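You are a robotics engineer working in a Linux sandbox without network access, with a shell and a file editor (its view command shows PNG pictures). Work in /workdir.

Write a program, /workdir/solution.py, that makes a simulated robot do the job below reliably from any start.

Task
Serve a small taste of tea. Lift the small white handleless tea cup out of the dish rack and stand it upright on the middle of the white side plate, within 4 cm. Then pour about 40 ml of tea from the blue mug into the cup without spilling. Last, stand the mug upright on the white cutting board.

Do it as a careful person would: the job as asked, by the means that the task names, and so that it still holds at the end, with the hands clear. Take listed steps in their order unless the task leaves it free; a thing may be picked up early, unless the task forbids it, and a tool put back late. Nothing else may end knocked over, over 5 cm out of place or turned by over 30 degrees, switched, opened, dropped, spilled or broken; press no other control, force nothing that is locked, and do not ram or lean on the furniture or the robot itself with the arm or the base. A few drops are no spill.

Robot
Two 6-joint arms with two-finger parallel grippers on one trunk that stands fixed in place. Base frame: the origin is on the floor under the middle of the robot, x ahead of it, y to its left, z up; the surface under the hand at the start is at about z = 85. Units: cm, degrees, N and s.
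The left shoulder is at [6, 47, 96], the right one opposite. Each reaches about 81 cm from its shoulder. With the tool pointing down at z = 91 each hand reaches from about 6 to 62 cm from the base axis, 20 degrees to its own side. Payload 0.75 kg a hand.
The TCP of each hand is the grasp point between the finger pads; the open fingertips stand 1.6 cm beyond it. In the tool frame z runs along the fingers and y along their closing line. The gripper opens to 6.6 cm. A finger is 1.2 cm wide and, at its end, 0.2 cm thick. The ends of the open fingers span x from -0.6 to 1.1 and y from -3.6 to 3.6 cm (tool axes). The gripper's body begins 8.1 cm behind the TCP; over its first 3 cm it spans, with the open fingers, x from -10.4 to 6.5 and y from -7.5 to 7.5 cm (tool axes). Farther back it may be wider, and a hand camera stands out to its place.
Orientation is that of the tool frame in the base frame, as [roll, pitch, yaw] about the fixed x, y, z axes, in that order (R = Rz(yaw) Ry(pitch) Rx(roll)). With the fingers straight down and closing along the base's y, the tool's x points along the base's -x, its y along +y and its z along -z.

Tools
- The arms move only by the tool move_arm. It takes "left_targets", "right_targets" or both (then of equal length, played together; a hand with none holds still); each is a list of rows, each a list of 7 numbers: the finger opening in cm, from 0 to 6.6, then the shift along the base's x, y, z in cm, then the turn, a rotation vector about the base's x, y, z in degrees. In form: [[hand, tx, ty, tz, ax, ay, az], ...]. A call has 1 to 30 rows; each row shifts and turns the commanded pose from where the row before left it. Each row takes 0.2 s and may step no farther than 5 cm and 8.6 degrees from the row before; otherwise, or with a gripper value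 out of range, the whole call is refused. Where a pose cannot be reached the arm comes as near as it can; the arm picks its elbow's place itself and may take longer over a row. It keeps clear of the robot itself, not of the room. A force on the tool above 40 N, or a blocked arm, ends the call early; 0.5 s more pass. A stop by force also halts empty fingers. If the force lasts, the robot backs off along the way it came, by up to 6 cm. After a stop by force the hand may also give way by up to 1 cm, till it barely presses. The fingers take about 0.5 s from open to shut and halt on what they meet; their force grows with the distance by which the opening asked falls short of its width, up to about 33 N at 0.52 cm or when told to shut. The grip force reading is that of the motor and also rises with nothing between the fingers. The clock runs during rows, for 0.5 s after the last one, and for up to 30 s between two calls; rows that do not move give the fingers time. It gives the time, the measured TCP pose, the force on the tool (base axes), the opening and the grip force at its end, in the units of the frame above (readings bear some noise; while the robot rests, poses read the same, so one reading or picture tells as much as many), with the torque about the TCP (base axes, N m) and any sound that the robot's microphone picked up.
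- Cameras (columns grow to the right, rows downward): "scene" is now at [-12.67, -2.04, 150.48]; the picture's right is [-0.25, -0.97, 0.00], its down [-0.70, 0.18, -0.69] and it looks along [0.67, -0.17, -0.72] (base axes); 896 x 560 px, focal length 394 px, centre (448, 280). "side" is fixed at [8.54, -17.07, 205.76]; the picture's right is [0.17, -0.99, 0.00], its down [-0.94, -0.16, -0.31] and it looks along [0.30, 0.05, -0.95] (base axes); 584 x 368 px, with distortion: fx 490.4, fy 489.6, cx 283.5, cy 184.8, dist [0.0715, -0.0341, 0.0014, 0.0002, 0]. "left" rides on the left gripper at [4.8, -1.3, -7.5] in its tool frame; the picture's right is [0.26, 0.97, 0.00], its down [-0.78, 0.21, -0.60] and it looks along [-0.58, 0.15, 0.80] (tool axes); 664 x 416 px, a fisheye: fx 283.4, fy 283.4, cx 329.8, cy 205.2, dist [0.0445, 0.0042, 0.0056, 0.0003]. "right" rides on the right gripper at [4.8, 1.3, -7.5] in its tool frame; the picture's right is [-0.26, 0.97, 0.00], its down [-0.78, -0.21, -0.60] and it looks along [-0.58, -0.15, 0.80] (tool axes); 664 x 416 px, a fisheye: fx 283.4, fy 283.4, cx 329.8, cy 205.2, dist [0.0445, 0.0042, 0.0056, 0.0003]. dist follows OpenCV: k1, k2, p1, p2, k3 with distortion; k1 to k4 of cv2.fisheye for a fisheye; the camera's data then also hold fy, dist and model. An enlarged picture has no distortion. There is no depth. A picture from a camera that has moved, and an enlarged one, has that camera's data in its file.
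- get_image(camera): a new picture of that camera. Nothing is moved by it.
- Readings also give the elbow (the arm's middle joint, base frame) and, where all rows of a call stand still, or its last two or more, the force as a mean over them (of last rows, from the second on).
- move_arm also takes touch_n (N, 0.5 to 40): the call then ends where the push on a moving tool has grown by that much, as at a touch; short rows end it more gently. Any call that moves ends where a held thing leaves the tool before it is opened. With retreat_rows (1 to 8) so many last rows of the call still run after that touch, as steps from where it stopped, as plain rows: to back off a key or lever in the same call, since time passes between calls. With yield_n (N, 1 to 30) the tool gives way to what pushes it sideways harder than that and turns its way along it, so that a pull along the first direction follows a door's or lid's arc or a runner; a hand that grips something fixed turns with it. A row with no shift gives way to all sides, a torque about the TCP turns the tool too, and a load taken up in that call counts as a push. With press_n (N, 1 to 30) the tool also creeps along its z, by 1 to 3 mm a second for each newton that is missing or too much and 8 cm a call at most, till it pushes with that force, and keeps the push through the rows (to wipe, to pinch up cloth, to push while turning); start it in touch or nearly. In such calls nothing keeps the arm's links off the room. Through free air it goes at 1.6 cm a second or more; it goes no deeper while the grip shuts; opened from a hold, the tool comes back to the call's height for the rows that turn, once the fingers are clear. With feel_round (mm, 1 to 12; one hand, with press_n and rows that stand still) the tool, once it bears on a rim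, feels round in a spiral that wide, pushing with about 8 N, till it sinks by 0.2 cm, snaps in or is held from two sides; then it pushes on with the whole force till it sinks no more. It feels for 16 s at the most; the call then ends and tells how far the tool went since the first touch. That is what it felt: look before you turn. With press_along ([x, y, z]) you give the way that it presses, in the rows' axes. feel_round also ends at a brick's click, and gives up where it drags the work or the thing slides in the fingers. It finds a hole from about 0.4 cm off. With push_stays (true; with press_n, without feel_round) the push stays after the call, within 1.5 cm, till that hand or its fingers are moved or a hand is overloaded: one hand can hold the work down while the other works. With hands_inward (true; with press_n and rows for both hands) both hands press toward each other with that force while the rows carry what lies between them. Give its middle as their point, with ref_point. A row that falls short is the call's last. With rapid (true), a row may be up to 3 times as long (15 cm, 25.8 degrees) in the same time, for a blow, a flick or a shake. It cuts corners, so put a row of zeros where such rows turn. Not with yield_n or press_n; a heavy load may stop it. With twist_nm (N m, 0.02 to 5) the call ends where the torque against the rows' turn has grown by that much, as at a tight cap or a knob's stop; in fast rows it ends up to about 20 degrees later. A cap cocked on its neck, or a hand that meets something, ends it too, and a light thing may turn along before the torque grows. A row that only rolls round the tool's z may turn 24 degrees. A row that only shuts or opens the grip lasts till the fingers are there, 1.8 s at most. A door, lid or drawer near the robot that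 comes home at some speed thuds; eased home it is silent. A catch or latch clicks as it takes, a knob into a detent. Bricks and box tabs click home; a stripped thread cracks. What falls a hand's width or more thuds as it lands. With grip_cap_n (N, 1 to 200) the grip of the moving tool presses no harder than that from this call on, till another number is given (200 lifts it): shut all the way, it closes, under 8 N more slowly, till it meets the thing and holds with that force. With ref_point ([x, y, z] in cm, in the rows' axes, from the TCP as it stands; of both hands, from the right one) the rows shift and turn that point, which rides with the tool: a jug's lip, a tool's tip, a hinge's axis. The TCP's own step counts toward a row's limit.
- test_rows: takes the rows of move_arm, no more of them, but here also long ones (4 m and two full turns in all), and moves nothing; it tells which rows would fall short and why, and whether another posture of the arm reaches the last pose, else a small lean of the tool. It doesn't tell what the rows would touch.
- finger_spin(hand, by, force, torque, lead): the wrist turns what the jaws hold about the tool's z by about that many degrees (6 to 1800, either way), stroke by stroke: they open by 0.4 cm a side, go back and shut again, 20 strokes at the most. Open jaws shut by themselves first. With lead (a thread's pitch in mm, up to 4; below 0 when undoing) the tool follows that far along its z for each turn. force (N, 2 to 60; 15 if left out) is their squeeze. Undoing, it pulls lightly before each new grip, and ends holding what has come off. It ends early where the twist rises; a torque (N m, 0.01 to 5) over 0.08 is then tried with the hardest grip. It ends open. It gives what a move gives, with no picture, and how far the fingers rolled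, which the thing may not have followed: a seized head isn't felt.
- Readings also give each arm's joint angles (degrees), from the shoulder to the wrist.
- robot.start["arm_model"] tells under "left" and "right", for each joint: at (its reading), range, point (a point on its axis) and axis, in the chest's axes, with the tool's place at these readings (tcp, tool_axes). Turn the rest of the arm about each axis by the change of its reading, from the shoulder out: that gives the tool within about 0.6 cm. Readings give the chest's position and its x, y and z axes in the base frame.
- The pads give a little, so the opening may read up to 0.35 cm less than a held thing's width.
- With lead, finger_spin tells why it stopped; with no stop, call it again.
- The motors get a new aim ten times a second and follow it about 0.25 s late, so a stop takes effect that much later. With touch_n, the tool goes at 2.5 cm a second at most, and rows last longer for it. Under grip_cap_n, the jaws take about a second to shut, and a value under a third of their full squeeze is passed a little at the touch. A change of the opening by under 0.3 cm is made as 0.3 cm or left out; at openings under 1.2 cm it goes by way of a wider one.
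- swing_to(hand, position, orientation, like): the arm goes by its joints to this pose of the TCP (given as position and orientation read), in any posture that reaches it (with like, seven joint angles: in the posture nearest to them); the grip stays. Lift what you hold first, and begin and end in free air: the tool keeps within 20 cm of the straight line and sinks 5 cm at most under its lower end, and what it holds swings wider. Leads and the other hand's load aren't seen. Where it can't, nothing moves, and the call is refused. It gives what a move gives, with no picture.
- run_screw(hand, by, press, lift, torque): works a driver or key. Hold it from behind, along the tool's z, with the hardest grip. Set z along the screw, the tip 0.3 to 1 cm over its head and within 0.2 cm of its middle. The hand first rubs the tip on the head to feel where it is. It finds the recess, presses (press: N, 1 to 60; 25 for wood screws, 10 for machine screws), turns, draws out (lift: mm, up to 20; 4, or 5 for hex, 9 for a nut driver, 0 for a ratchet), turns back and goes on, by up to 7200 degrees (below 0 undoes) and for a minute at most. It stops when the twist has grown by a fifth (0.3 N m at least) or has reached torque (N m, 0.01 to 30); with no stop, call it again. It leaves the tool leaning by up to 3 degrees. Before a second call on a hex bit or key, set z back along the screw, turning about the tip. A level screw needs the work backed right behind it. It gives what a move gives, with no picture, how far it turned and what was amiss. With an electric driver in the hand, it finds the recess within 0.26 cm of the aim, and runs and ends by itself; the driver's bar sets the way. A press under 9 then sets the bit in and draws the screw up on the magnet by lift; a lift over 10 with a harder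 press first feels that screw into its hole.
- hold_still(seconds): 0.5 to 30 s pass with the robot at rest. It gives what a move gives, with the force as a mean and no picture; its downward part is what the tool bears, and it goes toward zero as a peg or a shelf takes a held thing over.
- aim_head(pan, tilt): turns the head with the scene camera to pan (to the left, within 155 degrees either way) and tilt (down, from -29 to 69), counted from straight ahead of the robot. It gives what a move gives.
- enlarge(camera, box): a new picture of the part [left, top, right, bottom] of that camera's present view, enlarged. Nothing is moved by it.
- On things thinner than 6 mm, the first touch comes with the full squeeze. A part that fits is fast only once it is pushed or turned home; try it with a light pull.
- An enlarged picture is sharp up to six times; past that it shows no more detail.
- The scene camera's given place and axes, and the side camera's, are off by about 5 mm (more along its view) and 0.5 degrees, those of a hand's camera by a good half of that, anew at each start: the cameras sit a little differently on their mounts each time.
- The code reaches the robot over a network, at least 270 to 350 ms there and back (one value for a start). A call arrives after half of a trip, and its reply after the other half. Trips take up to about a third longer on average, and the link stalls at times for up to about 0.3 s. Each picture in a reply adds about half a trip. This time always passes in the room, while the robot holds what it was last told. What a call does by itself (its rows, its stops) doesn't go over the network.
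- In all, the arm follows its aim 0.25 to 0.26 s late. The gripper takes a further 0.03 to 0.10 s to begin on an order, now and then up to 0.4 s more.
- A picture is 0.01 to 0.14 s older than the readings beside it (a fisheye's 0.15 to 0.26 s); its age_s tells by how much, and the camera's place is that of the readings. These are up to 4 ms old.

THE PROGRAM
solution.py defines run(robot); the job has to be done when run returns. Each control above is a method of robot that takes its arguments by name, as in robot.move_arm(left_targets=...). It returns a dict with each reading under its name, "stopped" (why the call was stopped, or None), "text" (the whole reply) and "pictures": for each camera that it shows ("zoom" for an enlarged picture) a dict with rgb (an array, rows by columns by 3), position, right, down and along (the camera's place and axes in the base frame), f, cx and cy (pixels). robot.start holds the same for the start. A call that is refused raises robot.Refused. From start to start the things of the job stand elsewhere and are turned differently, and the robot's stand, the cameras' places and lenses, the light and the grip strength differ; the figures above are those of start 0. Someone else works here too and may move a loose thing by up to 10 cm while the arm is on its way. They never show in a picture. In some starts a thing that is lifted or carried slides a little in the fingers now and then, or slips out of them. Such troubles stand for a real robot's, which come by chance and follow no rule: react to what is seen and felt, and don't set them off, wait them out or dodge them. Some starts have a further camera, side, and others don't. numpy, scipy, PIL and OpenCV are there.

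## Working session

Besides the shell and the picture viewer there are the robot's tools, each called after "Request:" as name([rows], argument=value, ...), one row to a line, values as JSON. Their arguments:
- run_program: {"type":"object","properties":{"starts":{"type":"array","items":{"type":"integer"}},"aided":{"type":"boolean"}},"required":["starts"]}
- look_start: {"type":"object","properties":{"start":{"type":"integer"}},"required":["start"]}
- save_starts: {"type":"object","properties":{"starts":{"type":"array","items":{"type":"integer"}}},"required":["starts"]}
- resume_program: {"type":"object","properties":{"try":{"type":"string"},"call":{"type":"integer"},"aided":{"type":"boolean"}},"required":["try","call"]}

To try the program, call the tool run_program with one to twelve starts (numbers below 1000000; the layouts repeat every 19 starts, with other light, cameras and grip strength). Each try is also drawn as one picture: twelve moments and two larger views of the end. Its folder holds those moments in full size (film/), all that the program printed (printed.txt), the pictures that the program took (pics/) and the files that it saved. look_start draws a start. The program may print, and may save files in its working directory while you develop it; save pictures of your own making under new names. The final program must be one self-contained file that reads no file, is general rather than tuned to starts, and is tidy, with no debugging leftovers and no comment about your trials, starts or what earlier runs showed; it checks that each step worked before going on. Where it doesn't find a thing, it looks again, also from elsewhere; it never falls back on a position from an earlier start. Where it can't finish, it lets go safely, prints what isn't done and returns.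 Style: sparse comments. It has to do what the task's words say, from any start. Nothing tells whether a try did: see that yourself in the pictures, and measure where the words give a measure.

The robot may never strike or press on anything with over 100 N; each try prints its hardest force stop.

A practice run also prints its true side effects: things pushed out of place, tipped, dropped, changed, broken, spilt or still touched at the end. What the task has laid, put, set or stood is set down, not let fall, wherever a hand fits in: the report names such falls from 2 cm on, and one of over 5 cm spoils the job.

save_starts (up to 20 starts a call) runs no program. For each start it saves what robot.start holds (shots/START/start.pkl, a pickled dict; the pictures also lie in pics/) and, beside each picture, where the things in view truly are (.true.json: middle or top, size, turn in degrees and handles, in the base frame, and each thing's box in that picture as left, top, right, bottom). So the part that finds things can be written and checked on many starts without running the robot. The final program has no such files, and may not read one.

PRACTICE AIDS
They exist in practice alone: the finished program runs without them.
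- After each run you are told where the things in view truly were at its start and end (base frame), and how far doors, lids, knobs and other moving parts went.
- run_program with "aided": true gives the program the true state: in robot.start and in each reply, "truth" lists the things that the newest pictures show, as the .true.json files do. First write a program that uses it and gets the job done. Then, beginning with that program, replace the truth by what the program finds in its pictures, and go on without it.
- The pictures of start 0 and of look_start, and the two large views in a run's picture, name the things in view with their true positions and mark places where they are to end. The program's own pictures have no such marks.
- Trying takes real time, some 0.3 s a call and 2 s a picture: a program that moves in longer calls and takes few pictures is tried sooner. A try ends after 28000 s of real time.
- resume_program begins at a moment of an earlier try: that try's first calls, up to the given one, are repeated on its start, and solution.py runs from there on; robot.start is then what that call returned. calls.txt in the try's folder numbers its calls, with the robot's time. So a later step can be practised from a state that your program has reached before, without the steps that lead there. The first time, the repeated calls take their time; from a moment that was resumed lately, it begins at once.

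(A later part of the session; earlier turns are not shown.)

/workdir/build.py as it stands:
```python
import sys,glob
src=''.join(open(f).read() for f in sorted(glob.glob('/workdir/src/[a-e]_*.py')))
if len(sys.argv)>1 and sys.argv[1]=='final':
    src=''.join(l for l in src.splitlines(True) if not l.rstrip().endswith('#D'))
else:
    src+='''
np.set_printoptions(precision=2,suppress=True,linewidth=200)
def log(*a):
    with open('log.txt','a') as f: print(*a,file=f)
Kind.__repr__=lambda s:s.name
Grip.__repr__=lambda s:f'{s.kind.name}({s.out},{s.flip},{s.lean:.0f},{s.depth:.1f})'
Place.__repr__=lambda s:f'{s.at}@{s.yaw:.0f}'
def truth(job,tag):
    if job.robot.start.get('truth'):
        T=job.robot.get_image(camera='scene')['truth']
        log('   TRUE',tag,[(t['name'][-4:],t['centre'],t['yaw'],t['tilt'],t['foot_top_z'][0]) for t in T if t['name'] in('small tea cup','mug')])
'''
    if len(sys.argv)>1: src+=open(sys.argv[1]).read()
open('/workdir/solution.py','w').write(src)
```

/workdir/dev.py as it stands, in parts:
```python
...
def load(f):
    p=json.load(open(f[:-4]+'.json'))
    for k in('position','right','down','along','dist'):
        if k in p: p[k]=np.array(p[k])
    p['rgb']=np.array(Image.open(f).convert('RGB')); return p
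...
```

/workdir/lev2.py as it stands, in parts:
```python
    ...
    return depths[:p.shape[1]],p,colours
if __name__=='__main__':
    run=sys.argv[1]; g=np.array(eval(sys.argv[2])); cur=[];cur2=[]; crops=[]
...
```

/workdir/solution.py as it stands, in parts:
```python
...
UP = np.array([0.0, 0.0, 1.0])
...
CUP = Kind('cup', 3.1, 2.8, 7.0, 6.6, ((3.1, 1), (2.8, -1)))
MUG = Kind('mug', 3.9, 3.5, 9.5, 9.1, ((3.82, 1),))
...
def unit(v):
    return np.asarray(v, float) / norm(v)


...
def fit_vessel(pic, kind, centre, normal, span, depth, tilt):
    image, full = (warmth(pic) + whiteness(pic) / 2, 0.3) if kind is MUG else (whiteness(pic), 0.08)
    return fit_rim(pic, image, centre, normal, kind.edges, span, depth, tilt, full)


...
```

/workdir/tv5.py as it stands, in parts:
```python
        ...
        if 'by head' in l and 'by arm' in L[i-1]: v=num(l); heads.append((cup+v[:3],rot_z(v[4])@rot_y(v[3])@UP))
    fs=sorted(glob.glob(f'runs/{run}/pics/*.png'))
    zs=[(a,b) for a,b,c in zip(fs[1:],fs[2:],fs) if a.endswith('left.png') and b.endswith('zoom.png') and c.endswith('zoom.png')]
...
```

Request:
run_program(starts=[122,125,127], aided=true)

```text
start 122: the program ran to its end; ended at 411 s after 252 calls; force stops 0; side effects: none; picture: runs/027_start122/film.png
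truly, at the start (base frame, cm): small tea cup middle [58.0, -2.8, 93.2], turned -90.0 degrees; side plate top [34.7, 23.2, 85.6], turned 101.0 degrees; mug middle [38.7, -3.8, 89.7], turned -122.0 degrees; board top [47.4, -39.8, 86.1], turned 87.0 degrees; side plate middle [34.7, 23.2, 86.0], turned 101.0 degrees; beaded rice bowl middle [62.1, -11.3, 123.6], turned -60.0 degrees; dish rack middle [63.0, 0.7, 106.0], turned -90.0 degrees; cream soup bowl middle [60.2, 6.5, 97.8], turned -90.0 degrees; cream soup bowl middle [60.2, 6.4, 96.4], turned -90.0 degrees; cream soup bowl middle [60.2, 6.5, 95.1], turned -90.0 degrees; cream soup bowl middle [60.3, 6.5, 93.7], turned -90.0 degrees; beaded rice bowl middle [60.3, -12.8, 92.8], turned -90.0 degrees; cream soup bowl middle [60.3, 6.5, 92.4], turned -90.0 degrees
truly, at the end (base frame, cm): small tea cup middle [34.4, 24.3, 89.1], turned -30.0 degrees; side plate top [34.7, 23.2, 85.6], turned 101.0 degrees; mug middle [47.9, -41.2, 90.8], turned -79.0 degrees; board top [47.4, -39.8, 86.1], turned 87.0 degrees; plastic board middle [47.4, -39.8, 85.5], turned 87.0 degrees; side plate middle [34.7, 23.2, 86.0], turned 101.0 degrees; scrubbing brush middle [63.0, -52.7, 89.2], turned -90.0 degrees
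truly, parts that move: rice cooker heat dial turns from 210 (shut) to 0 (open) degrees: 210 at the start, 210 to 210 on the way, 210 at the end; left store cupboard door turns from 0 (shut) to 108 (open) degrees: 0 at the start, 0 to 0 on the way, 0 at the end
Done: about 40 ml in the cup.

start 125: the program crashed; ended at 39 s after 27 calls; force stops 0; side effects: none; picture: runs/027_start125/film.png
truly, at the start (base frame, cm): small tea cup middle [58.0, -2.8, 93.2], turned -90.0 degrees; side plate top [37.2, 24.9, 85.6], turned 154.0 degrees; mug middle [34.2, 2.6, 89.7], turned 149.0 degrees; board top [34.7, -33.7, 86.1], turned 86.0 degrees; beaded rice bowl middle [62.1, -11.3, 123.6], turned -60.0 degrees; side plate middle [37.2, 24.9, 86.0], turned 154.0 degrees; dish rack middle [63.0, 0.8, 106.0], turned -90.0 degrees; plastic board middle [34.7, -33.7, 85.5], turned 86.0 degrees; beaded rice bowl middle [60.3, -12.8, 92.8], turned -90.0 degrees; cream soup bowl middle [60.2, 6.5, 97.8], turned -90.0 degrees; cream soup bowl middle [60.2, 6.4, 96.4], turned -90.0 degrees; cream soup bowl middle [60.2, 6.5, 95.1], turned -90.0 degrees
truly, at the end (base frame, cm): small tea cup middle [58.0, -2.8, 93.2], turned -90.0 degrees; side plate top [37.2, 24.9, 85.6], turned 154.0 degrees; mug middle [34.2, 2.6, 89.7], turned 149.0 degrees; board top [34.7, -33.7, 86.1], turned 86.0 degrees; cream soup bowl middle [60.2, 6.5, 97.8], turned -90.0 degrees; cream soup bowl middle [60.2, 6.4, 96.4], turned -90.0 degrees; cream soup bowl middle [60.2, 6.5, 95.1], turned -90.0 degrees; cream soup bowl middle [60.3, 6.5, 93.7], turned -90.0 degrees; cream soup bowl middle [60.3, 6.5, 92.4], turned -90.0 degrees; side plate middle [37.2,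 24.9, 86.0], turned 154.0 degrees; dish rack middle [63.0, 0.8, 106.0], turned -90.0 degrees; beaded rice bowl middle [60.3, -12.8, 92.8], turned -90.0 degrees; patterned side plate middle [69.1, -2.0, 94.6], turned -99.0 degrees; plastic board middle [34.7, -33.7, 85.5], turned 86.0 degrees; beaded rice bowl middle [62.1, -11.3, 123.6], turned -60.0 degrees
Traceback (most recent call last):
  File "solution.py", line 1263, in run
    job.take(arm,grip); truth(job,'lean lifted'); job.put(arm); truth(job,'lean put')
    ~~~~~~~~^^^^^^^^^^
  File "solution.py", line 991, in take
    place = self.clasp(arm, grip, self.sight(arm, grip.kind, 2.6), UP * 4.4)
                                  ~~~~~~~~~~^^^^^^^^^^^^^^^^^^^^^
  File "solution.py", line 928, in sight
    raise Setback(f'the {kind.name} has shifted')
<run_path>.Setback: the mug has shifted

start 127: the program ran to its end; ended at 803 s after 523 calls; force stops 2, the hardest at 48 N; side effects: tea mug tipped; picture: runs/027_start127/film.png
truly, at the start (base frame, cm): small tea cup middle [58.0, -2.8, 93.2], turned -90.0 degrees; side plate top [38.9, 18.8, 85.6], turned -81.0 degrees; mug middle [36.0, -6.5, 89.7], turned 142.0 degrees; board top [38.4, -33.8, 86.1], turned 175.0 degrees; beaded rice bowl middle [62.1, -11.3, 123.6], turned -60.0 degrees; plastic board middle [38.4, -33.8, 85.5], turned 175.0 degrees; dish rack middle [63.0, 0.8, 106.0], turned -90.0 degrees; beaded rice bowl middle [60.3, -12.8, 92.8], turned -90.0 degrees; side plate middle [38.9, 18.8, 86.0], turned -81.0 degrees; cream soup bowl middle [60.2, 6.5, 97.8], turned -90.0 degrees; cream soup bowl middle [60.2, 6.4, 96.4], turned -90.0 degrees
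truly, at the end (base frame, cm): small tea cup middle [38.6, 20.0, 89.1], turned -42.0 degrees; side plate top [38.9, 18.8, 85.6], turned -81.0 degrees; mug middle [37.5, -34.4, 90.6], turned -111.0 degrees; board top [38.4, -34.3, 86.1], turned 176.0 degrees; plastic board middle [38.4, -34.3, 85.5], turned 176.0 degrees; side plate middle [38.9, 18.8, 86.0], turned -81.0 degrees; scrubbing brush middle [63.0, -52.7, 89.2], turned -90.0 degrees
truly, parts that move: rice cooker heat dial turns from 210 (shut) to 0 (open) degrees: 210 at the start, 210 to 210 on the way, 210 at the end; left store cupboard door turns from 0 (shut) to 108 (open) degrees: 0 at the start, 0 to 0 on the way, 0 at the end
Setback: the mug has slid in the fingers
Setback: the right arm stopped in row 2 (right hand): the force on the tool passed its limit at 48 N (the readings are from after the stop); the commanded pose is now the measured one
Setback: the right arm stopped in row 2 (right hand): the force on the tool passed its limit at 40 N (the readings are from after the stop); the commanded pose is now the measured one
Setback: not found: mug
Setback: not found: mug
Setback: not found: mug
Setback: not found: mug
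Setback: not found: mug
Setback: not found: mug
Setback: not found: mug
Setback: not found: mug
Setback: not found: mug
Setback: not found: mug
Setback: not found: mug
Setback: not found: mug
Setback: not found: mug
Not done: the mug on the board
```

```bash
cd /workdir; grep -h -E "LOOKOUT|EMPTY|LEAN|TRUE lean" runs/027_*/log.txt | cut -c1-330; grep -v sunk runs/027_start127/log.txt | cut -c1-220 | awk '/STEP the mug/{n++} n>=1' | head -50;  grep -E "held|STEP|SETB" runs/027_start127/log.txt | cut -c1-120 | head -50
```

```text
LOOKOUT left ['mug', 'cup', 'board'] {'plate': (array([-0.25,  2.  ,  0.  ]), 0), 'rack': (array([-1., 19.,  0.]), 0)}
LOOKOUT right [] {'plate': (array([ 1.75, -3.25,  0.  ]), 0), 'board': (array([-3. , -3.5,  0. ]), -5), 'rack': (array([-1.25, -4.25,  0.  ]), 0), 'mug': (array([-0.27, -2.56,  0.  ]), -4), 'cup': (array([-0.94, -4.12, -0.  ]), 0)}
EMPTY 0.0
LEAN 1.102298240976801 mug(-104,1,25,1.9)
   TRUE lean lifted [(' cup', [58.0, -2.8, 93.2], -90.0, 0, 89.7), ('mug', [38.2, -3.7, 93.1], -129.0, 1, 88.2)]
   TRUE lean put [(' cup', [58.0, -2.8, 93.2], -90.0, 0, 89.7), ('mug', [42.7, -5.4, 89.7], -131.0, 0, 85.0)]
LOOKOUT left ['mug', 'cup', 'board', 'rack'] {'plate': (array([-1.25, -2.75,  0.  ]), 0)}
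LOOKOUT right ['mug', 'rack'] {'plate': (array([ 0.75, -3.5 ,  0.  ]), 0), 'board': (array([-3.5, -2. ,  0. ]), -5), 'cup': (array([-3.62, -4.75, -0.  ]), 0)}
EMPTY 0.0
LEAN 1.3554158744696785 mug(148,-1,25,1.9)
LOOKOUT left ['cup', 'board', 'rack'] {'plate': (array([-1.75, -2.  ,  0.  ]), 0), 'mug': (array([-1.6 , -1.43,  0.  ]), 4)}
LOOKOUT right ['cup', 'rack'] {'plate': (array([-2.75,  2.  ,  0.  ]), 0), 'board': (array([-1.5,  2. ,  0. ]), 0), 'mug': (array([-1.69,  1.19,  0.  ]), 0)}
EMPTY 0.0
LEAN 1.344442178781637 mug(148,-1,25,1.9)
   TRUE lean lifted [(' cup', [58.0, -2.8, 93.2], -90.0, 0, 89.7), ('mug', [35.4, -6.5, 93.8], 149.0, 5, 88.5)]
   TRUE lean put [(' cup', [58.0, -2.8, 93.2], -90.0, 0, 89.7), ('mug', [44.7, -3.8, 89.7], 117.0, 0, 85.0)]
STEP the mug on the board
transfer [(21.1, mug(104,1,0,2.2)), (1.3, mug(-82,1,0,2.2))]
right at [27.26  1.26 98.18] miss [-0.23 -0.47  0.36] corr 0 q [ 66  36  51   0  93 -82] gap 6.55 t 429.8
   sight mug [ 0.03 -0.61  0.29] [ 2.81 -1.58 57.21] 0.81
   offset [ 0.2  -0.71  0.3 ]
right at [27.22  0.59 97.01] miss [-0.03  0.07 -0.01] corr 0 q [ 66  35  55   0  90 -82] gap 2.86 t 431.8
right at [27.24  0.5  92.68] miss [-0.05  0.16 -0.08] corr 0 q [ 66  36  62   0  82 -82] gap 2.86 t 434.2
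   gap 0.42 [ 0.03 -0.12  0.01]
right at [27.2   0.48 96.6 ] miss [0.02 0.06 0.21] corr 2 q [ 66  35  56   0  89 -82] gap 0.38 t 440.7
   held [0.56 0.16 3.08] [  3.74  -1.34 -57.16] [0.07, 0.28] 0.38 depth 2.2
carry mug(-82,1,0,2.2) 1.1 [ 37.5 -34.   95.6]@270
right at [ 34.07 -35.1   97.05] miss [ 0.01 -0.11 -0.25] corr 0 q [ 23  -8 116   0  71 -75] gap 0.36 t 448.6
   plate 1.0 [38.5 19.5 87. ]@0
   board 0.64 [ 37.  -34.5  86.1]@175
   held [1.07 0.28 2.15] [  2.95   0.57 -57.22] [0.12, 0.24] 0.36 depth 2.2
STOP stopped in row 2 (right hand): the force on the tool passed its limit at 48 N (the readings are from after the stop); the commanded pose is now the measured one [ 34.42 -35.25  96.96] 36.7
SETBACK the right arm stopped in row 2 (right hand): the force on the tool passed its limit at 48 N (the readings are from after the stop); the commanded pose is now the measured one
   held [0.94 0.42 2.08] [  0.75  -2.66 -57.23] [0.11, 0.22] 0.36 depth 2.2
carry mug(-82,1,0,2.2) 1.1 [ 37.  -34.5  95.6]@270
right at [ 33.63 -35.6   96.98] miss [-0.05 -0.11 -0.18] corr 0 q [ 22  -9 117   0  71 -76] gap 0.36 t 455.3
   plate 1.0 [38.5 19.5 87. ]@0
   board 0.63 [ 37.5 -34.5  86.1]@175
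   held [0.96 0.46 1.79] [  2.03   1.5  -57.24] [0.16, 0.17] 0.36 depth 2.2
right at [ 33.55 -35.92  96.  ] miss [ 0.03  0.21 -0.3 ] corr 0 q [ 22  -8 119   0  69 -76] gap 0.44 t 457.9
   TRUE over [(' cup', [38.6, 20.0, 89.1], -42.0, 0, 85.6), ('mug', [37.3, -34.6, 90.6], -113.0, 40, 82.9)]
STOP stopped in row 2 (right hand): the force on the tool passed its limit at 40 N (the readings are from after the stop); the commanded pose is now the measured one [ 33.69 -35.97  95.71] 35.5
SETBACK in let_go the right arm stopped in row 2 (right hand): the force on the tool passed its limit at 40 N (the readings are from after the stop); the commanded pose is now the measured one
right at [ 33.85 -35.96  95.84] miss [-0.18 -0.02 -0.09] corr 0 q [ 22  -8 119   0  69 -76] gap 0.46 t 464.7
right at [ 33.49 -35.66 100.09] miss [0.2  0.   0.64] corr 0 q [ 22  -8 111   1  80 -76] gap 2.9 t 476.4
right at [ 24.59 -48.64 111.95] miss [0.41 0.14 0.05] corr 0 q [ -5 -32 108   0 104  -5] gap 2.9 t 480.4
   plate 1.0 [38.5 19.5 87. ]@0
   board 0.84 [ 37.5 -34.5  86.1]@175
   rack 0.88 [51.25  0.   85.  ]@0
   examine mug [ 41.5 -36.   95.6] [ 41.39 -35.01  94.87] 0.1
   examine cup [38.51 20.47 92.6 ] [38.12 20.31 93.04] 0.77
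   cup holds 38.4 True
   examine mug [ 42.  -35.5  95.6] [ 41.44 -35.22  94.87] 0.1
   examine mug [ 41.5 -36.5  95.6] [ 41.51 -37.6   96.39] 0.02
left at [ 24.08  16.87 117.82] miss [-0.08  0.13  0.18] corr 0 q [-59   3  63   0 114 -59] gap 2.86 t 492.6
left at [ 25.12  48.65 112.06] miss [-0.12 -0.15 -0.06] corr 0 q [  4 -30 106   0 104   4] gap 2.86 t 496.6
right at [ 24.35 -16.87 117.89] miss [-0.35 -0.13  0.11] corr 0 q [ 59   4  62   0 114  59] gap 2.9 t 500.1
   examine mug [ 38.  -32.   95.6] [ 37.87 -30.89  94.91] 0.06
right at [ 24.87 -48.34 112.  ] miss [ 0.13 -0.16  0.  ] corr 0 q [ -4 -30 107   0 104  -4] gap 2.9 t 504.6
SETBACK not found: mug
   plate 1.0 [38.5 19.5 87. ]@0
   board 0.84 [ 37.5 -34.5  86.1]@175
   rack 0.87 [51.25  0.   85.  ]@0
   examine mug [ 41.5 -36.   95.6] [ 41.4  -35.01  94.87] 0.1
   examine cup [38.51 20.47 92.6 ] [38.15 20.33 93.01] 0.77
   cup holds 38.4 True
STEP the cup on the middle of the plate
STEP the cup on the middle of the plate
   held [ 0.16 -0.33  0.02] [ -0.98   0.41 -57.29] [0.56, 0.46] 0.4 depth 2.2
   held [ 0.16 -0.46 -0.19] [ -2.16   1.3  -57.24] [0.42, 0.39] 0.4 depth 2.18
STEP the tea in the cup
   held [0.68 0.12 1.06] [  0.14  -0.65 -57.3 ] [0.38, 0.51] 0.48 depth 2.2
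   held [0.67 0.04 0.17] [ -1.2   -0.17 -57.29] [0.51, 0.49] 0.46 depth 1.14
STEP the tea in the cup
   held [ 0.35 -0.37  0.63] [  2.32   0.11 -57.25] [0.33, 0.47] 0.38 depth 2.2
   held [ 0.07 -0.25  1.02] [  0.76   1.83 -57.27] [0.54, 0.49] 0.36 depth 1.57
   held [ 0.12 -0.25 -0.01] [  0.91   1.32 -57.28] [0.47, 0.45] 0.36 depth 0.55
SETBACK the mug has slid in the fingers
   held [ 0.19 -0.29  0.  ] [  2.48   2.02 -57.21] [0.53, 0.52] 0.36 depth 0.56
   held [ 0.12 -0.19 -0.03] [  1.72   1.51 -57.25] [0.45, 0.41] 0.36 depth 0.56
STEP the tea in the cup
   held [ 0.37 -0.35 -0.21] [  1.87  -1.64 -57.25] [0.47, 0.41] 0.38 depth 2.2
   held [ 0.21 -0.39  0.05] [  2.22  -2.27 -57.21] [0.45, 0.47] 0.38 depth 2.41
   held [ 0.07 -0.38  0.02] [ -0.91   0.27 -57.29] [0.5, 0.49] 0.36 depth 2.37
   held [ 0.03 -0.32  0.15] [ -2.16  -0.72 -57.25] [0.48, 0.49] 0.36 depth 2.34
   held [ 0.06 -0.3  -0.03] [ -2.44  -0.89 -57.24] [0.47, 0.5] 0.36 depth 2.2
   held [ 0.09 -0.35  0.01] [ -2.59  -0.29 -57.24] [0.46, 0.45] 0.36 depth 2.23
   held [ 0.06 -0.32 -0.04] [ -2.77  -0.03 -57.23] [0.48, 0.45] 0.36 depth 2.21
STEP the mug on the board
   held [0.56 0.16 3.08] [  3.74  -1.34 -57.16] [0.07, 0.28] 0.38 depth 2.2
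   held [1.07 0.28 2.15] [  2.95   0.57 -57.22] [0.12, 0.24] 0.36 depth 2.2
SETBACK the right arm stopped in row 2 (right hand): the force on the tool passed its limit at 48 N (the readings are fr
   held [0.94 0.42 2.08] [  0.75  -2.66 -57.23] [0.11, 0.22] 0.36 depth 2.2
   held [0.96 0.46 1.79] [  2.03   1.5  -57.24] [0.16, 0.17] 0.36 depth 2.2
SETBACK in let_go the right arm stopped in row 2 (right hand): the force on the tool passed its limit at 40 N (the readi
SETBACK not found: mug
SETBACK not found: mug
SETBACK not found: mug
SETBACK not found: mug
SETBACK not found: mug
SETBACK not found: mug
SETBACK not found: mug
SETBACK not found: mug
SETBACK not found: mug
SETBACK not found: mug
SETBACK not found: mug
SETBACK not found: mug
SETBACK not found: mug
```

View /workdir/runs/027_start127/film.png

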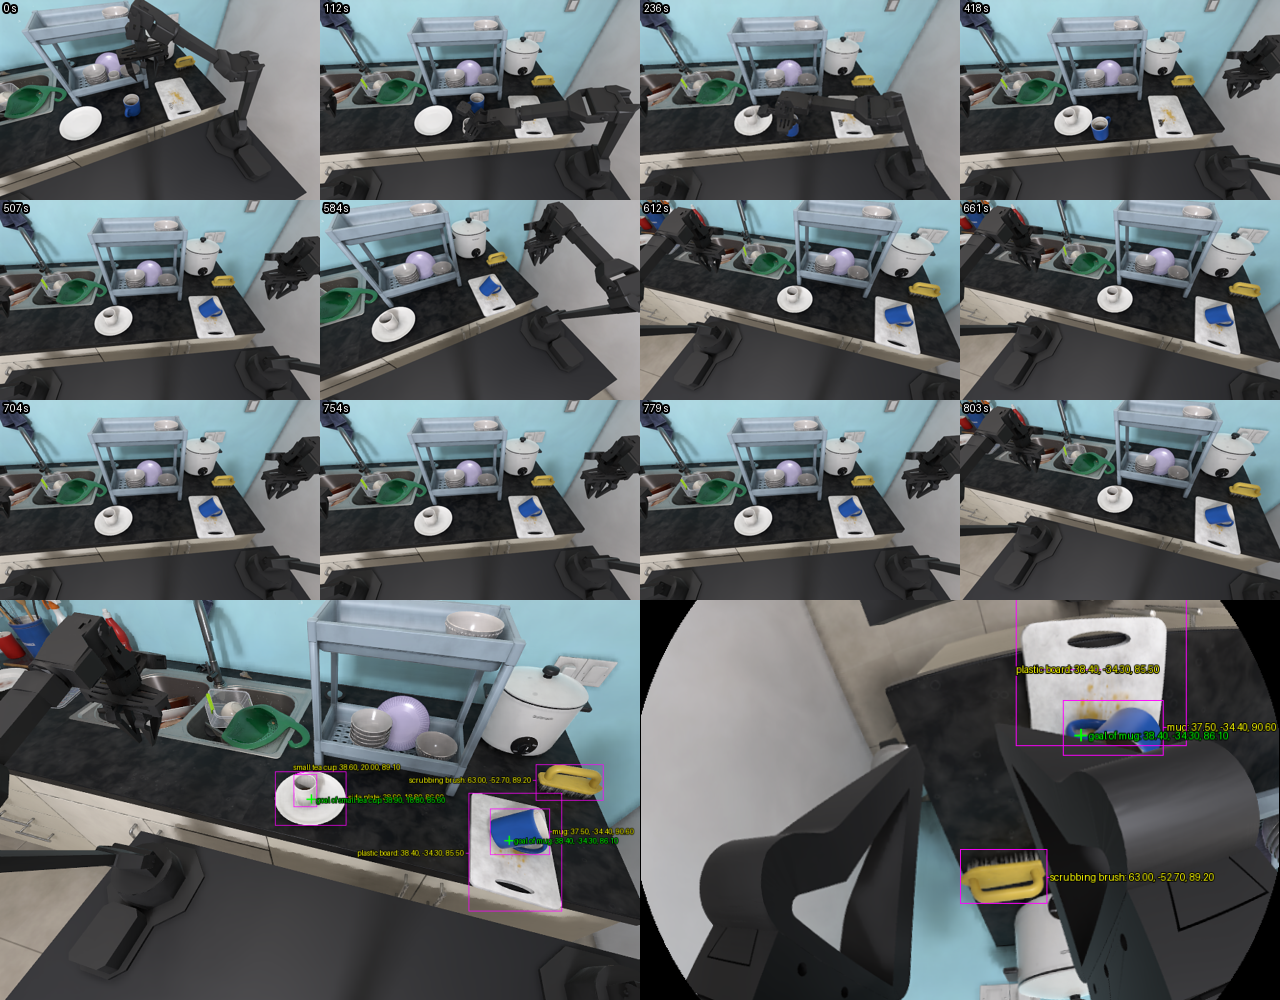

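```bash
cd /workdir; cat > th.py <<'EOF'
import sys,re,glob,numpy as np,dev,pickle
from solution import *
def toolpic(pic,side):
    s=1 if side=='right' else -1
    return dict(pic,position=np.array([4.8,1.3*s,-7.5]),right=unit([-.26*s,.97,0]),down=unit([-.78,-.21*s,-.6]),along=unit([-.58,-.15*s,.8]))
def cases(run):
    L=[l for l in open(run+'/log.txt') if re.match(r'   (sight|held)|LOOKOUT',l)]
    P=[f for f in sorted(glob.glob(run+'/pics/*.png')) if re.search(r'_(left|right).png',f) and '/000_' not in f]
    if '027' in run:
        P=P[4:]; L=L[2:]
    kind=None
    for l,f in zip(L,P):
        if 'sight' in l: kind=CUP if 'cup' in l else MUG
        else: yield f,kind,l.strip()
if __name__=='__main__':
  for run in sys.argv[1:]:
    flip=None
    for f,kind,l in cases(run):
        pic=toolpic(dev.load(f),f.split('_')[-1][:-4]); n=-UP
        r=(kind.radius+kind.inner-.1)/2
        R=[[fit_vessel(pic,kind,np.array([0,-fl*r,-d]),n,1.2,1,6) for d in (2.2,.8,-.6)] for fl in (1,-1)]
        R=max(R,key=lambda fs:max(x[2] for x in fs)); b=max(R,key=lambda x:x[2])
        print(f[9:].replace('/pics',''),kind.name,'depth %.2f'%-b[0][2],[f'{-x[0][2]:.1f}:{x[2]:.2f}' for x in R],(b[1][:2]*57.3).round(0))
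EOF
python3 build.py; (python3 th.py runs/027_start127 runs/026_start10{2,3,7} > /tmp/h1.txt &); python3 th.py runs/024_start{7,12} runs/026_start{101,104,110} > /tmp/h2.txt; sleep 8; cat /tmp/h1.txt; grep -E "cup|12/" /tmp/h2.txt
```

```text
start127/118_left.png cup depth 2.17 ['2.2:0.57', '2.2:0.53', '-0.2:0.28'] [-1.  1.]
start127/121_left.png cup depth 2.16 ['2.2:0.49', '1.8:0.36', '-0.4:0.30'] [-1.  1.]
start127/153_right.png mug depth 1.15 ['1.2:0.55', '1.2:0.53', '1.2:0.50'] [ 1. -1.]
start127/157_right.png mug depth 1.03 ['1.1:0.49', '1.0:0.51', '1.0:0.47'] [-1. -0.]
start127/190_left.png mug depth 1.53 ['1.5:0.53', '1.5:0.47', '1.1:0.39'] [3. 0.]
start127/196_left.png mug depth 0.55 ['1.6:0.22', '0.6:0.49', '0.6:0.44'] [1. 2.]
start127/199_left.png mug depth 0.59 ['1.2:0.43', '0.6:0.48', '0.6:0.47'] [2. 2.]
start127/202_left.png mug depth 2.38 ['2.4:0.53', '0.6:0.51', '0.6:0.48'] [-7. -5.]
start127/205_left.png mug depth 0.60 ['1.0:0.30', '0.6:0.42', '0.6:0.42'] [3. 2.]
start127/236_left.png mug depth 2.37 ['2.4:0.55', '2.2:0.38', '1.0:0.14'] [ 2. -2.]
start127/241_left.png mug depth 2.34 ['2.5:0.48', '2.3:0.49', '0.7:0.26'] [ 2. -2.]
start127/244_left.png mug depth 2.23 ['2.4:0.47', '2.2:0.50', '0.4:0.10'] [-2. -1.]
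start127/249_left.png mug depth 2.23 ['2.3:0.44', '2.2:0.48', '1.0:0.24'] [-2. -1.]
start127/259_left.png mug depth 2.23 ['2.3:0.45', '2.2:0.48', '1.1:0.28'] [-2. -1.]
start127/266_left.png mug depth 2.32 ['2.3:0.42', '2.3:0.38', '0.7:0.38'] [-1.  0.]
start127/270_left.png mug depth 2.26 ['2.3:0.45', '2.2:0.45', '-0.3:0.15'] [-3.  0.]
start127/300_right.png mug depth -1.34 ['2.4:0.07', '0.0:0.25', '-1.3:0.58'] [ 7. -7.]
start127/303_right.png mug depth -0.12 ['0.9:0.12', '0.3:0.14', '-0.1:0.18'] [1. 2.]
start127/306_right.png mug depth -0.36 ['0.8:0.10', '-0.2:0.23', '-0.4:0.27'] [3. 1.]
start127/309_right.png mug depth 0.53 ['1.2:0.15', '0.5:0.18', '-0.7:0.17'] [3. 1.]
start102/071_right.png cup depth 2.26 ['2.3:0.33', '1.6:0.24', '0.8:0.21'] [3. 0.]
start102/075_right.png cup depth 2.21 ['2.2:0.46', '1.7:0.25', '0.6:0.23'] [1. 3.]
start102/108_left.png cup depth 2.34 ['2.3:0.43', '1.7:0.30', '-0.9:0.10'] [-2.  1.]
start102/111_left.png cup depth 2.17 ['2.2:0.42', '1.9:0.33', '0.4:0.15'] [-1. -0.]
start102/142_right.png mug depth -0.09 ['0.6:0.20', '0.4:0.43', '-0.1:0.60'] [ 5. -1.]
start102/145_right.png mug depth -0.05 ['0.7:0.34', '0.6:0.42', '-0.0:0.58'] [ 5. -2.]
start102/176_left.png mug depth 2.14 ['2.1:0.47', '2.1:0.43', '-0.4:0.17'] [-2.  0.]
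start102/182_left.png mug depth 1.49 ['1.5:0.53', '1.5:0.49', '0.1:0.35'] [-4.  1.]
start102/185_left.png mug depth 1.50 ['1.5:0.48', '1.5:0.46', '0.4:0.15'] [-5.  1.]
start102/190_left.png mug depth 1.50 ['1.5:0.48', '1.5:0.48', '0.5:0.16'] [-5.  1.]
start102/198_left.png mug depth 1.51 ['1.5:0.47', '1.5:0.51', '1.2:0.42'] [-5.  1.]
start102/204_left.png mug depth 1.47 ['1.5:0.39', '1.5:0.38', '0.1:0.25'] [-6.  2.]
start102/208_left.png mug depth 1.50 ['1.5:0.52', '1.5:0.48', '-0.2:0.15'] [-6.  1.]
start102/237_right.png mug depth 2.17 ['2.2:0.55', '2.2:0.50', '0.8:0.19'] [0. 2.]
start102/240_right.png mug depth -0.74 ['1.1:0.23', '0.1:0.36', '-0.7:0.54'] [-2.  2.]
start103/059_left.png cup depth 2.28 ['2.3:0.52', '2.1:0.43', '0.2:0.21'] [-3.  1.]
start103/063_left.png cup depth 2.29 ['2.3:0.46', '2.0:0.41', '-1.4:0.13'] [-2.  0.]
start103/099_right.png mug depth 2.53 ['2.5:0.47', '2.2:0.36', '1.9:0.12'] [-1. -1.]
start103/103_right.png mug depth 2.53 ['2.5:0.44', '2.5:0.43', '-0.2:0.12'] [-1. -1.]
start103/133_left.png mug depth 1.82 ['1.9:0.49', '1.8:0.50', '1.5:0.22'] [-7.  1.]
start103/139_left.png mug depth 0.92 ['0.9:0.55', '0.9:0.53', '0.9:0.53'] [-7.  1.]
start103/142_left.png mug depth 0.93 ['0.9:0.57', '0.9:0.54', '0.9:0.53'] [-7.  1.]
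start103/146_left.png mug depth 0.94 ['0.9:0.57', '0.9:0.57', '0.9:0.57'] [-7.  1.]
start103/157_left.png mug depth 0.94 ['1.0:0.51', '0.9:0.57', '0.9:0.55'] [-7.  1.]
start103/164_left.png mug depth 0.90 ['0.9:0.49', '0.9:0.48', '0.9:0.47'] [-7.  1.]
start103/168_left.png mug depth 0.90 ['0.9:0.53', '0.9:0.51', '0.9:0.49'] [-7.  1.]
start103/198_right.png mug depth 1.15 ['1.1:0.60', '1.1:0.58', '0.5:0.45'] [-0.  0.]
start103/203_right.png mug depth 1.13 ['1.1:0.53', '1.1:0.49', '0.9:0.40'] [-3. -1.]
start107/059_left.png cup depth 2.24 ['2.2:0.36', '1.8:0.29', '-0.0:0.20'] [-1.  0.]
start107/063_left.png cup depth 2.36 ['2.4:0.31', '1.8:0.18', '-1.1:0.22'] [-3.  0.]
start107/098_right.png mug depth 2.29 ['2.3:0.60', '2.3:0.55', '-0.6:0.13'] [-1. -0.]
start107/102_right.png mug depth 2.11 ['2.2:0.40', '2.1:0.46', '1.3:0.12'] [-5.  1.]
start107/138_left.png mug depth -0.54 ['0.4:0.38', '-0.5:0.62', '-0.5:0.60'] [1. 2.]
start107/145_left.png mug depth -0.61 ['3.1:0.12', '-0.6:0.60', '-0.6:0.58'] [2. 2.]
start107/148_left.png mug depth -0.60 ['1.5:0.20', '-0.6:0.59', '-0.6:0.57'] [2. 1.]
start107/151_left.png mug depth -0.60 ['3.5:0.16', '-0.6:0.57', '-0.6:0.55'] [3. 2.]
start107/156_left.png mug depth -0.59 ['1.4:0.12', '-0.6:0.61', '-0.6:0.57'] [2. 2.]
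start107/190_left.png mug depth 2.17 ['2.2:0.44', '1.3:0.27', '0.6:0.16'] [-3.  3.]
start107/196_left.png mug depth 1.63 ['1.6:0.52', '1.6:0.47', '0.1:0.32'] [-2.  1.]
start107/199_left.png mug depth 1.63 ['1.6:0.55', '1.6:0.53', '1.1:0.37'] [-2.  1.]
start107/204_left.png mug depth 1.64 ['1.6:0.54', '1.6:0.50', '1.1:0.37'] [-2.  1.]
start107/212_left.png mug depth 1.65 ['2.3:0.40', '1.6:0.53', '1.1:0.33'] [-2.  1.]
start107/216_left.png mug depth 1.65 ['1.7:0.53', '1.6:0.52', '1.1:0.33'] [-2.  1.]
start107/223_left.png mug depth 1.60 ['1.6:0.47', '1.6:0.47', '0.0:0.29'] [-2.  1.]
start107/227_left.png mug depth 1.54 ['1.5:0.41', '1.5:0.41', '0.1:0.28'] [-3.  1.]
start107/259_right.png mug depth 2.36 ['2.4:0.53', '2.4:0.50', '1.8:0.19'] [-2. -0.]
start107/262_right.png mug depth 2.33 ['2.3:0.50', '2.3:0.47', '1.6:0.16'] [-3. -1.]
start7/071_left.png cup depth 2.32 ['2.3:0.40', '2.3:0.41', '-1.2:0.16'] [-2. -0.]
start7/075_left.png cup depth 2.34 ['2.3:0.31', '2.1:0.28', '-1.3:0.16'] [-1.  1.]
start12/057_right.png mug depth 1.74 ['1.7:0.51', '1.7:0.50', '1.7:0.33'] [-2. -1.]
start12/061_right.png mug depth 1.73 ['1.7:0.45', '1.7:0.43', '1.6:0.33'] [-1. -1.]
start12/096_left.png mug depth 2.08 ['2.1:0.44', '2.1:0.39', '1.2:0.13'] [-3.  3.]
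start12/104_left.png mug depth 2.05 ['2.0:0.44', '2.0:0.42', '-0.6:0.13'] [-3.  1.]
start12/111_left.png mug depth 2.04 ['2.0:0.44', '2.0:0.43', '-0.3:0.17'] [-3.  1.]
start12/120_left.png mug depth 2.06 ['2.1:0.48', '2.1:0.44', '-0.2:0.16'] [-3.  1.]
start12/132_left.png mug depth 1.90 ['1.9:0.47', '1.9:0.46', '0.0:0.31'] [-1.  1.]
start12/160_right.png mug depth 2.20 ['2.2:0.47', '2.2:0.43', '-0.7:0.17'] [ 3. -1.]
start12/165_right.png mug depth -1.08 ['-0.0:0.38', '-1.1:0.62', '-1.1:0.60'] [ 2. -2.]
start104/057_left.png cup depth 2.36 ['2.4:0.47', '1.8:0.46', '-1.0:0.25'] [1. 3.]
start104/061_left.png cup depth 1.65 ['2.2:0.42', '1.7:0.44', '0.1:0.28'] [-2. -2.]
start110/057_left.png cup depth 2.31 ['2.3:0.55', '1.8:0.38', '0.2:0.26'] [-0. -1.]
start110/061_left.png cup depth 2.20 ['2.2:0.45', '0.5:0.27', '0.3:0.18'] [-4.  0.]
```

```bash
cd /workdir; cat > tl.py <<'EOF'
import sys,re,numpy as np
M=[]
for run in sys.argv[1:]:
    seq=[]; foot=None
    for l in open(run+'/log.txt'):
        if 'TRUE over' in l: foot=l
        if 'sunk' in l: seq.append(float(l.split()[1]))
        elif seq:
            lag=0; L=[]
            for s in seq: lag=max(0,lag+.27-1.3*s); L.append(lag)
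            k=len(L)-1
            while k>0 and L[k-1]<L[k]: k-=1
            M.append((round(max(L[:k+1]),2),run[5:],seq)); seq=[]
M.sort(reverse=True); print(len(M))
for m in M[:6]+M[40:43]: print(m)
EOF
python3 tl.py runs/026_* runs/024_* runs/027_start122; grep -h "TRUE over" runs/026_*/log.txt | python3 -c "
import sys
for l in sys.stdin:
    T=eval(l[l.index('['):]); print([(t[0],t[3],t[4]) for t in T if t[4] not in(85.0,85.6,86.1,89.7)],end=' ')"
```

```text
84
(0.29, '026_start104', [0.27, 0.29, 0.84, 0.05, 0.14, 0.27, 0.23, 0.11, 0.01, -0.01, 0.02])
(0.27, '026_start105', [0.0, 0.23, 0.53, 0.47, 0.34, 0.2, 0.01, 0.03, 0.09, 0.0])
(0.26, '026_start102', [0.32, 0.32, 0.19, 0.14, 0.1, 0.2, 0.24, 0.02, 0.01, 0.08, 0.05])
(0.22, '026_start107', [0.15, 0.47, 0.08, 0.4, 0.58, 0.04, 0.23, 0.08, 0.05, 0.01, -0.01])
(0.22, '024_start15', [0.31, 0.44, 0.37, 0.24, 0.36, 0.04, 0.24, 0.0, 0.0, 0.04])
(0.22, '024_start12', [0.04, 0.01, 0.02, 0.0])
(0, '026_start108', [0.42, 0.39, 0.31, 0.6, 0.35, 0.07, -0.01, -0.02, 0.0])
(0, '026_start108', [0.31, 0.29, 0.33, 0.29, 0.45, 0.26, 0.14, 0.0, 0.0, 0.0, 0.01])
(0, '026_start108', [0.29, 0.25, 0.31, 0.37, 0.27, 0.43, 0.22, 0.05, 0.02, 0.0, 0.01])
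[(' cup', 5, 87.1)] [('mug', 4, 86.6)] [('mug', 1, 86.8)] [('mug', 2, 88.3)] [(' cup', 10, 86.6)] [(' cup', 6, 87.0)] [(' cup', 1, 87.5)] [('mug', 3, 86.8)] [('mug', 6, 86.0)] [('mug', 6, 86.4)] [(' cup', 6, 86.3)] [(' cup', 1, 87.4)] [('mug', 1, 86.9)] [('mug', 8, 85.8)] [('mug', 2, 88.3)] [] [(' cup', 1, 87.5)] [('mug', 1, 86.8)] [('mug', 2, 86.9)] [('mug', 1, 88.5)] [(' cup', 4, 86.5)] [('mug', 8, 86.5)] [('mug', 3, 86.5)] [('mug', 7, 87.3)] [(' cup', 7, 85.9)] [(' cup', 2, 87.7)] [('mug', 3, 87.2)] [('mug', 5, 88.2)] [] [(' cup', 1, 87.7)] [('mug', 2, 86.8)] [] [('mug', 1, 87.0)] [('mug', 1, 88.1)] [(' cup', 5, 85.4)] [(' cup', 4, 87.5)] [('mug', 5, 86.7)] [('mug', 3, 86.8)] [('mug', 4, 86.9)] [('mug', 1, 88.1)] [(' cup', 6, 86.7)] [(' cup', 2, 87.7)] [('mug', 5, 86.3)] [('mug', 1, 86.5)] [('mug', 3, 88.2)] [(' cup', 6, 86.4)] [(' cup', 4, 87.5)] [('mug', 3, 86.9)] [('mug', 8, 85.8)] [('mug', 1, 88.4)] 
```

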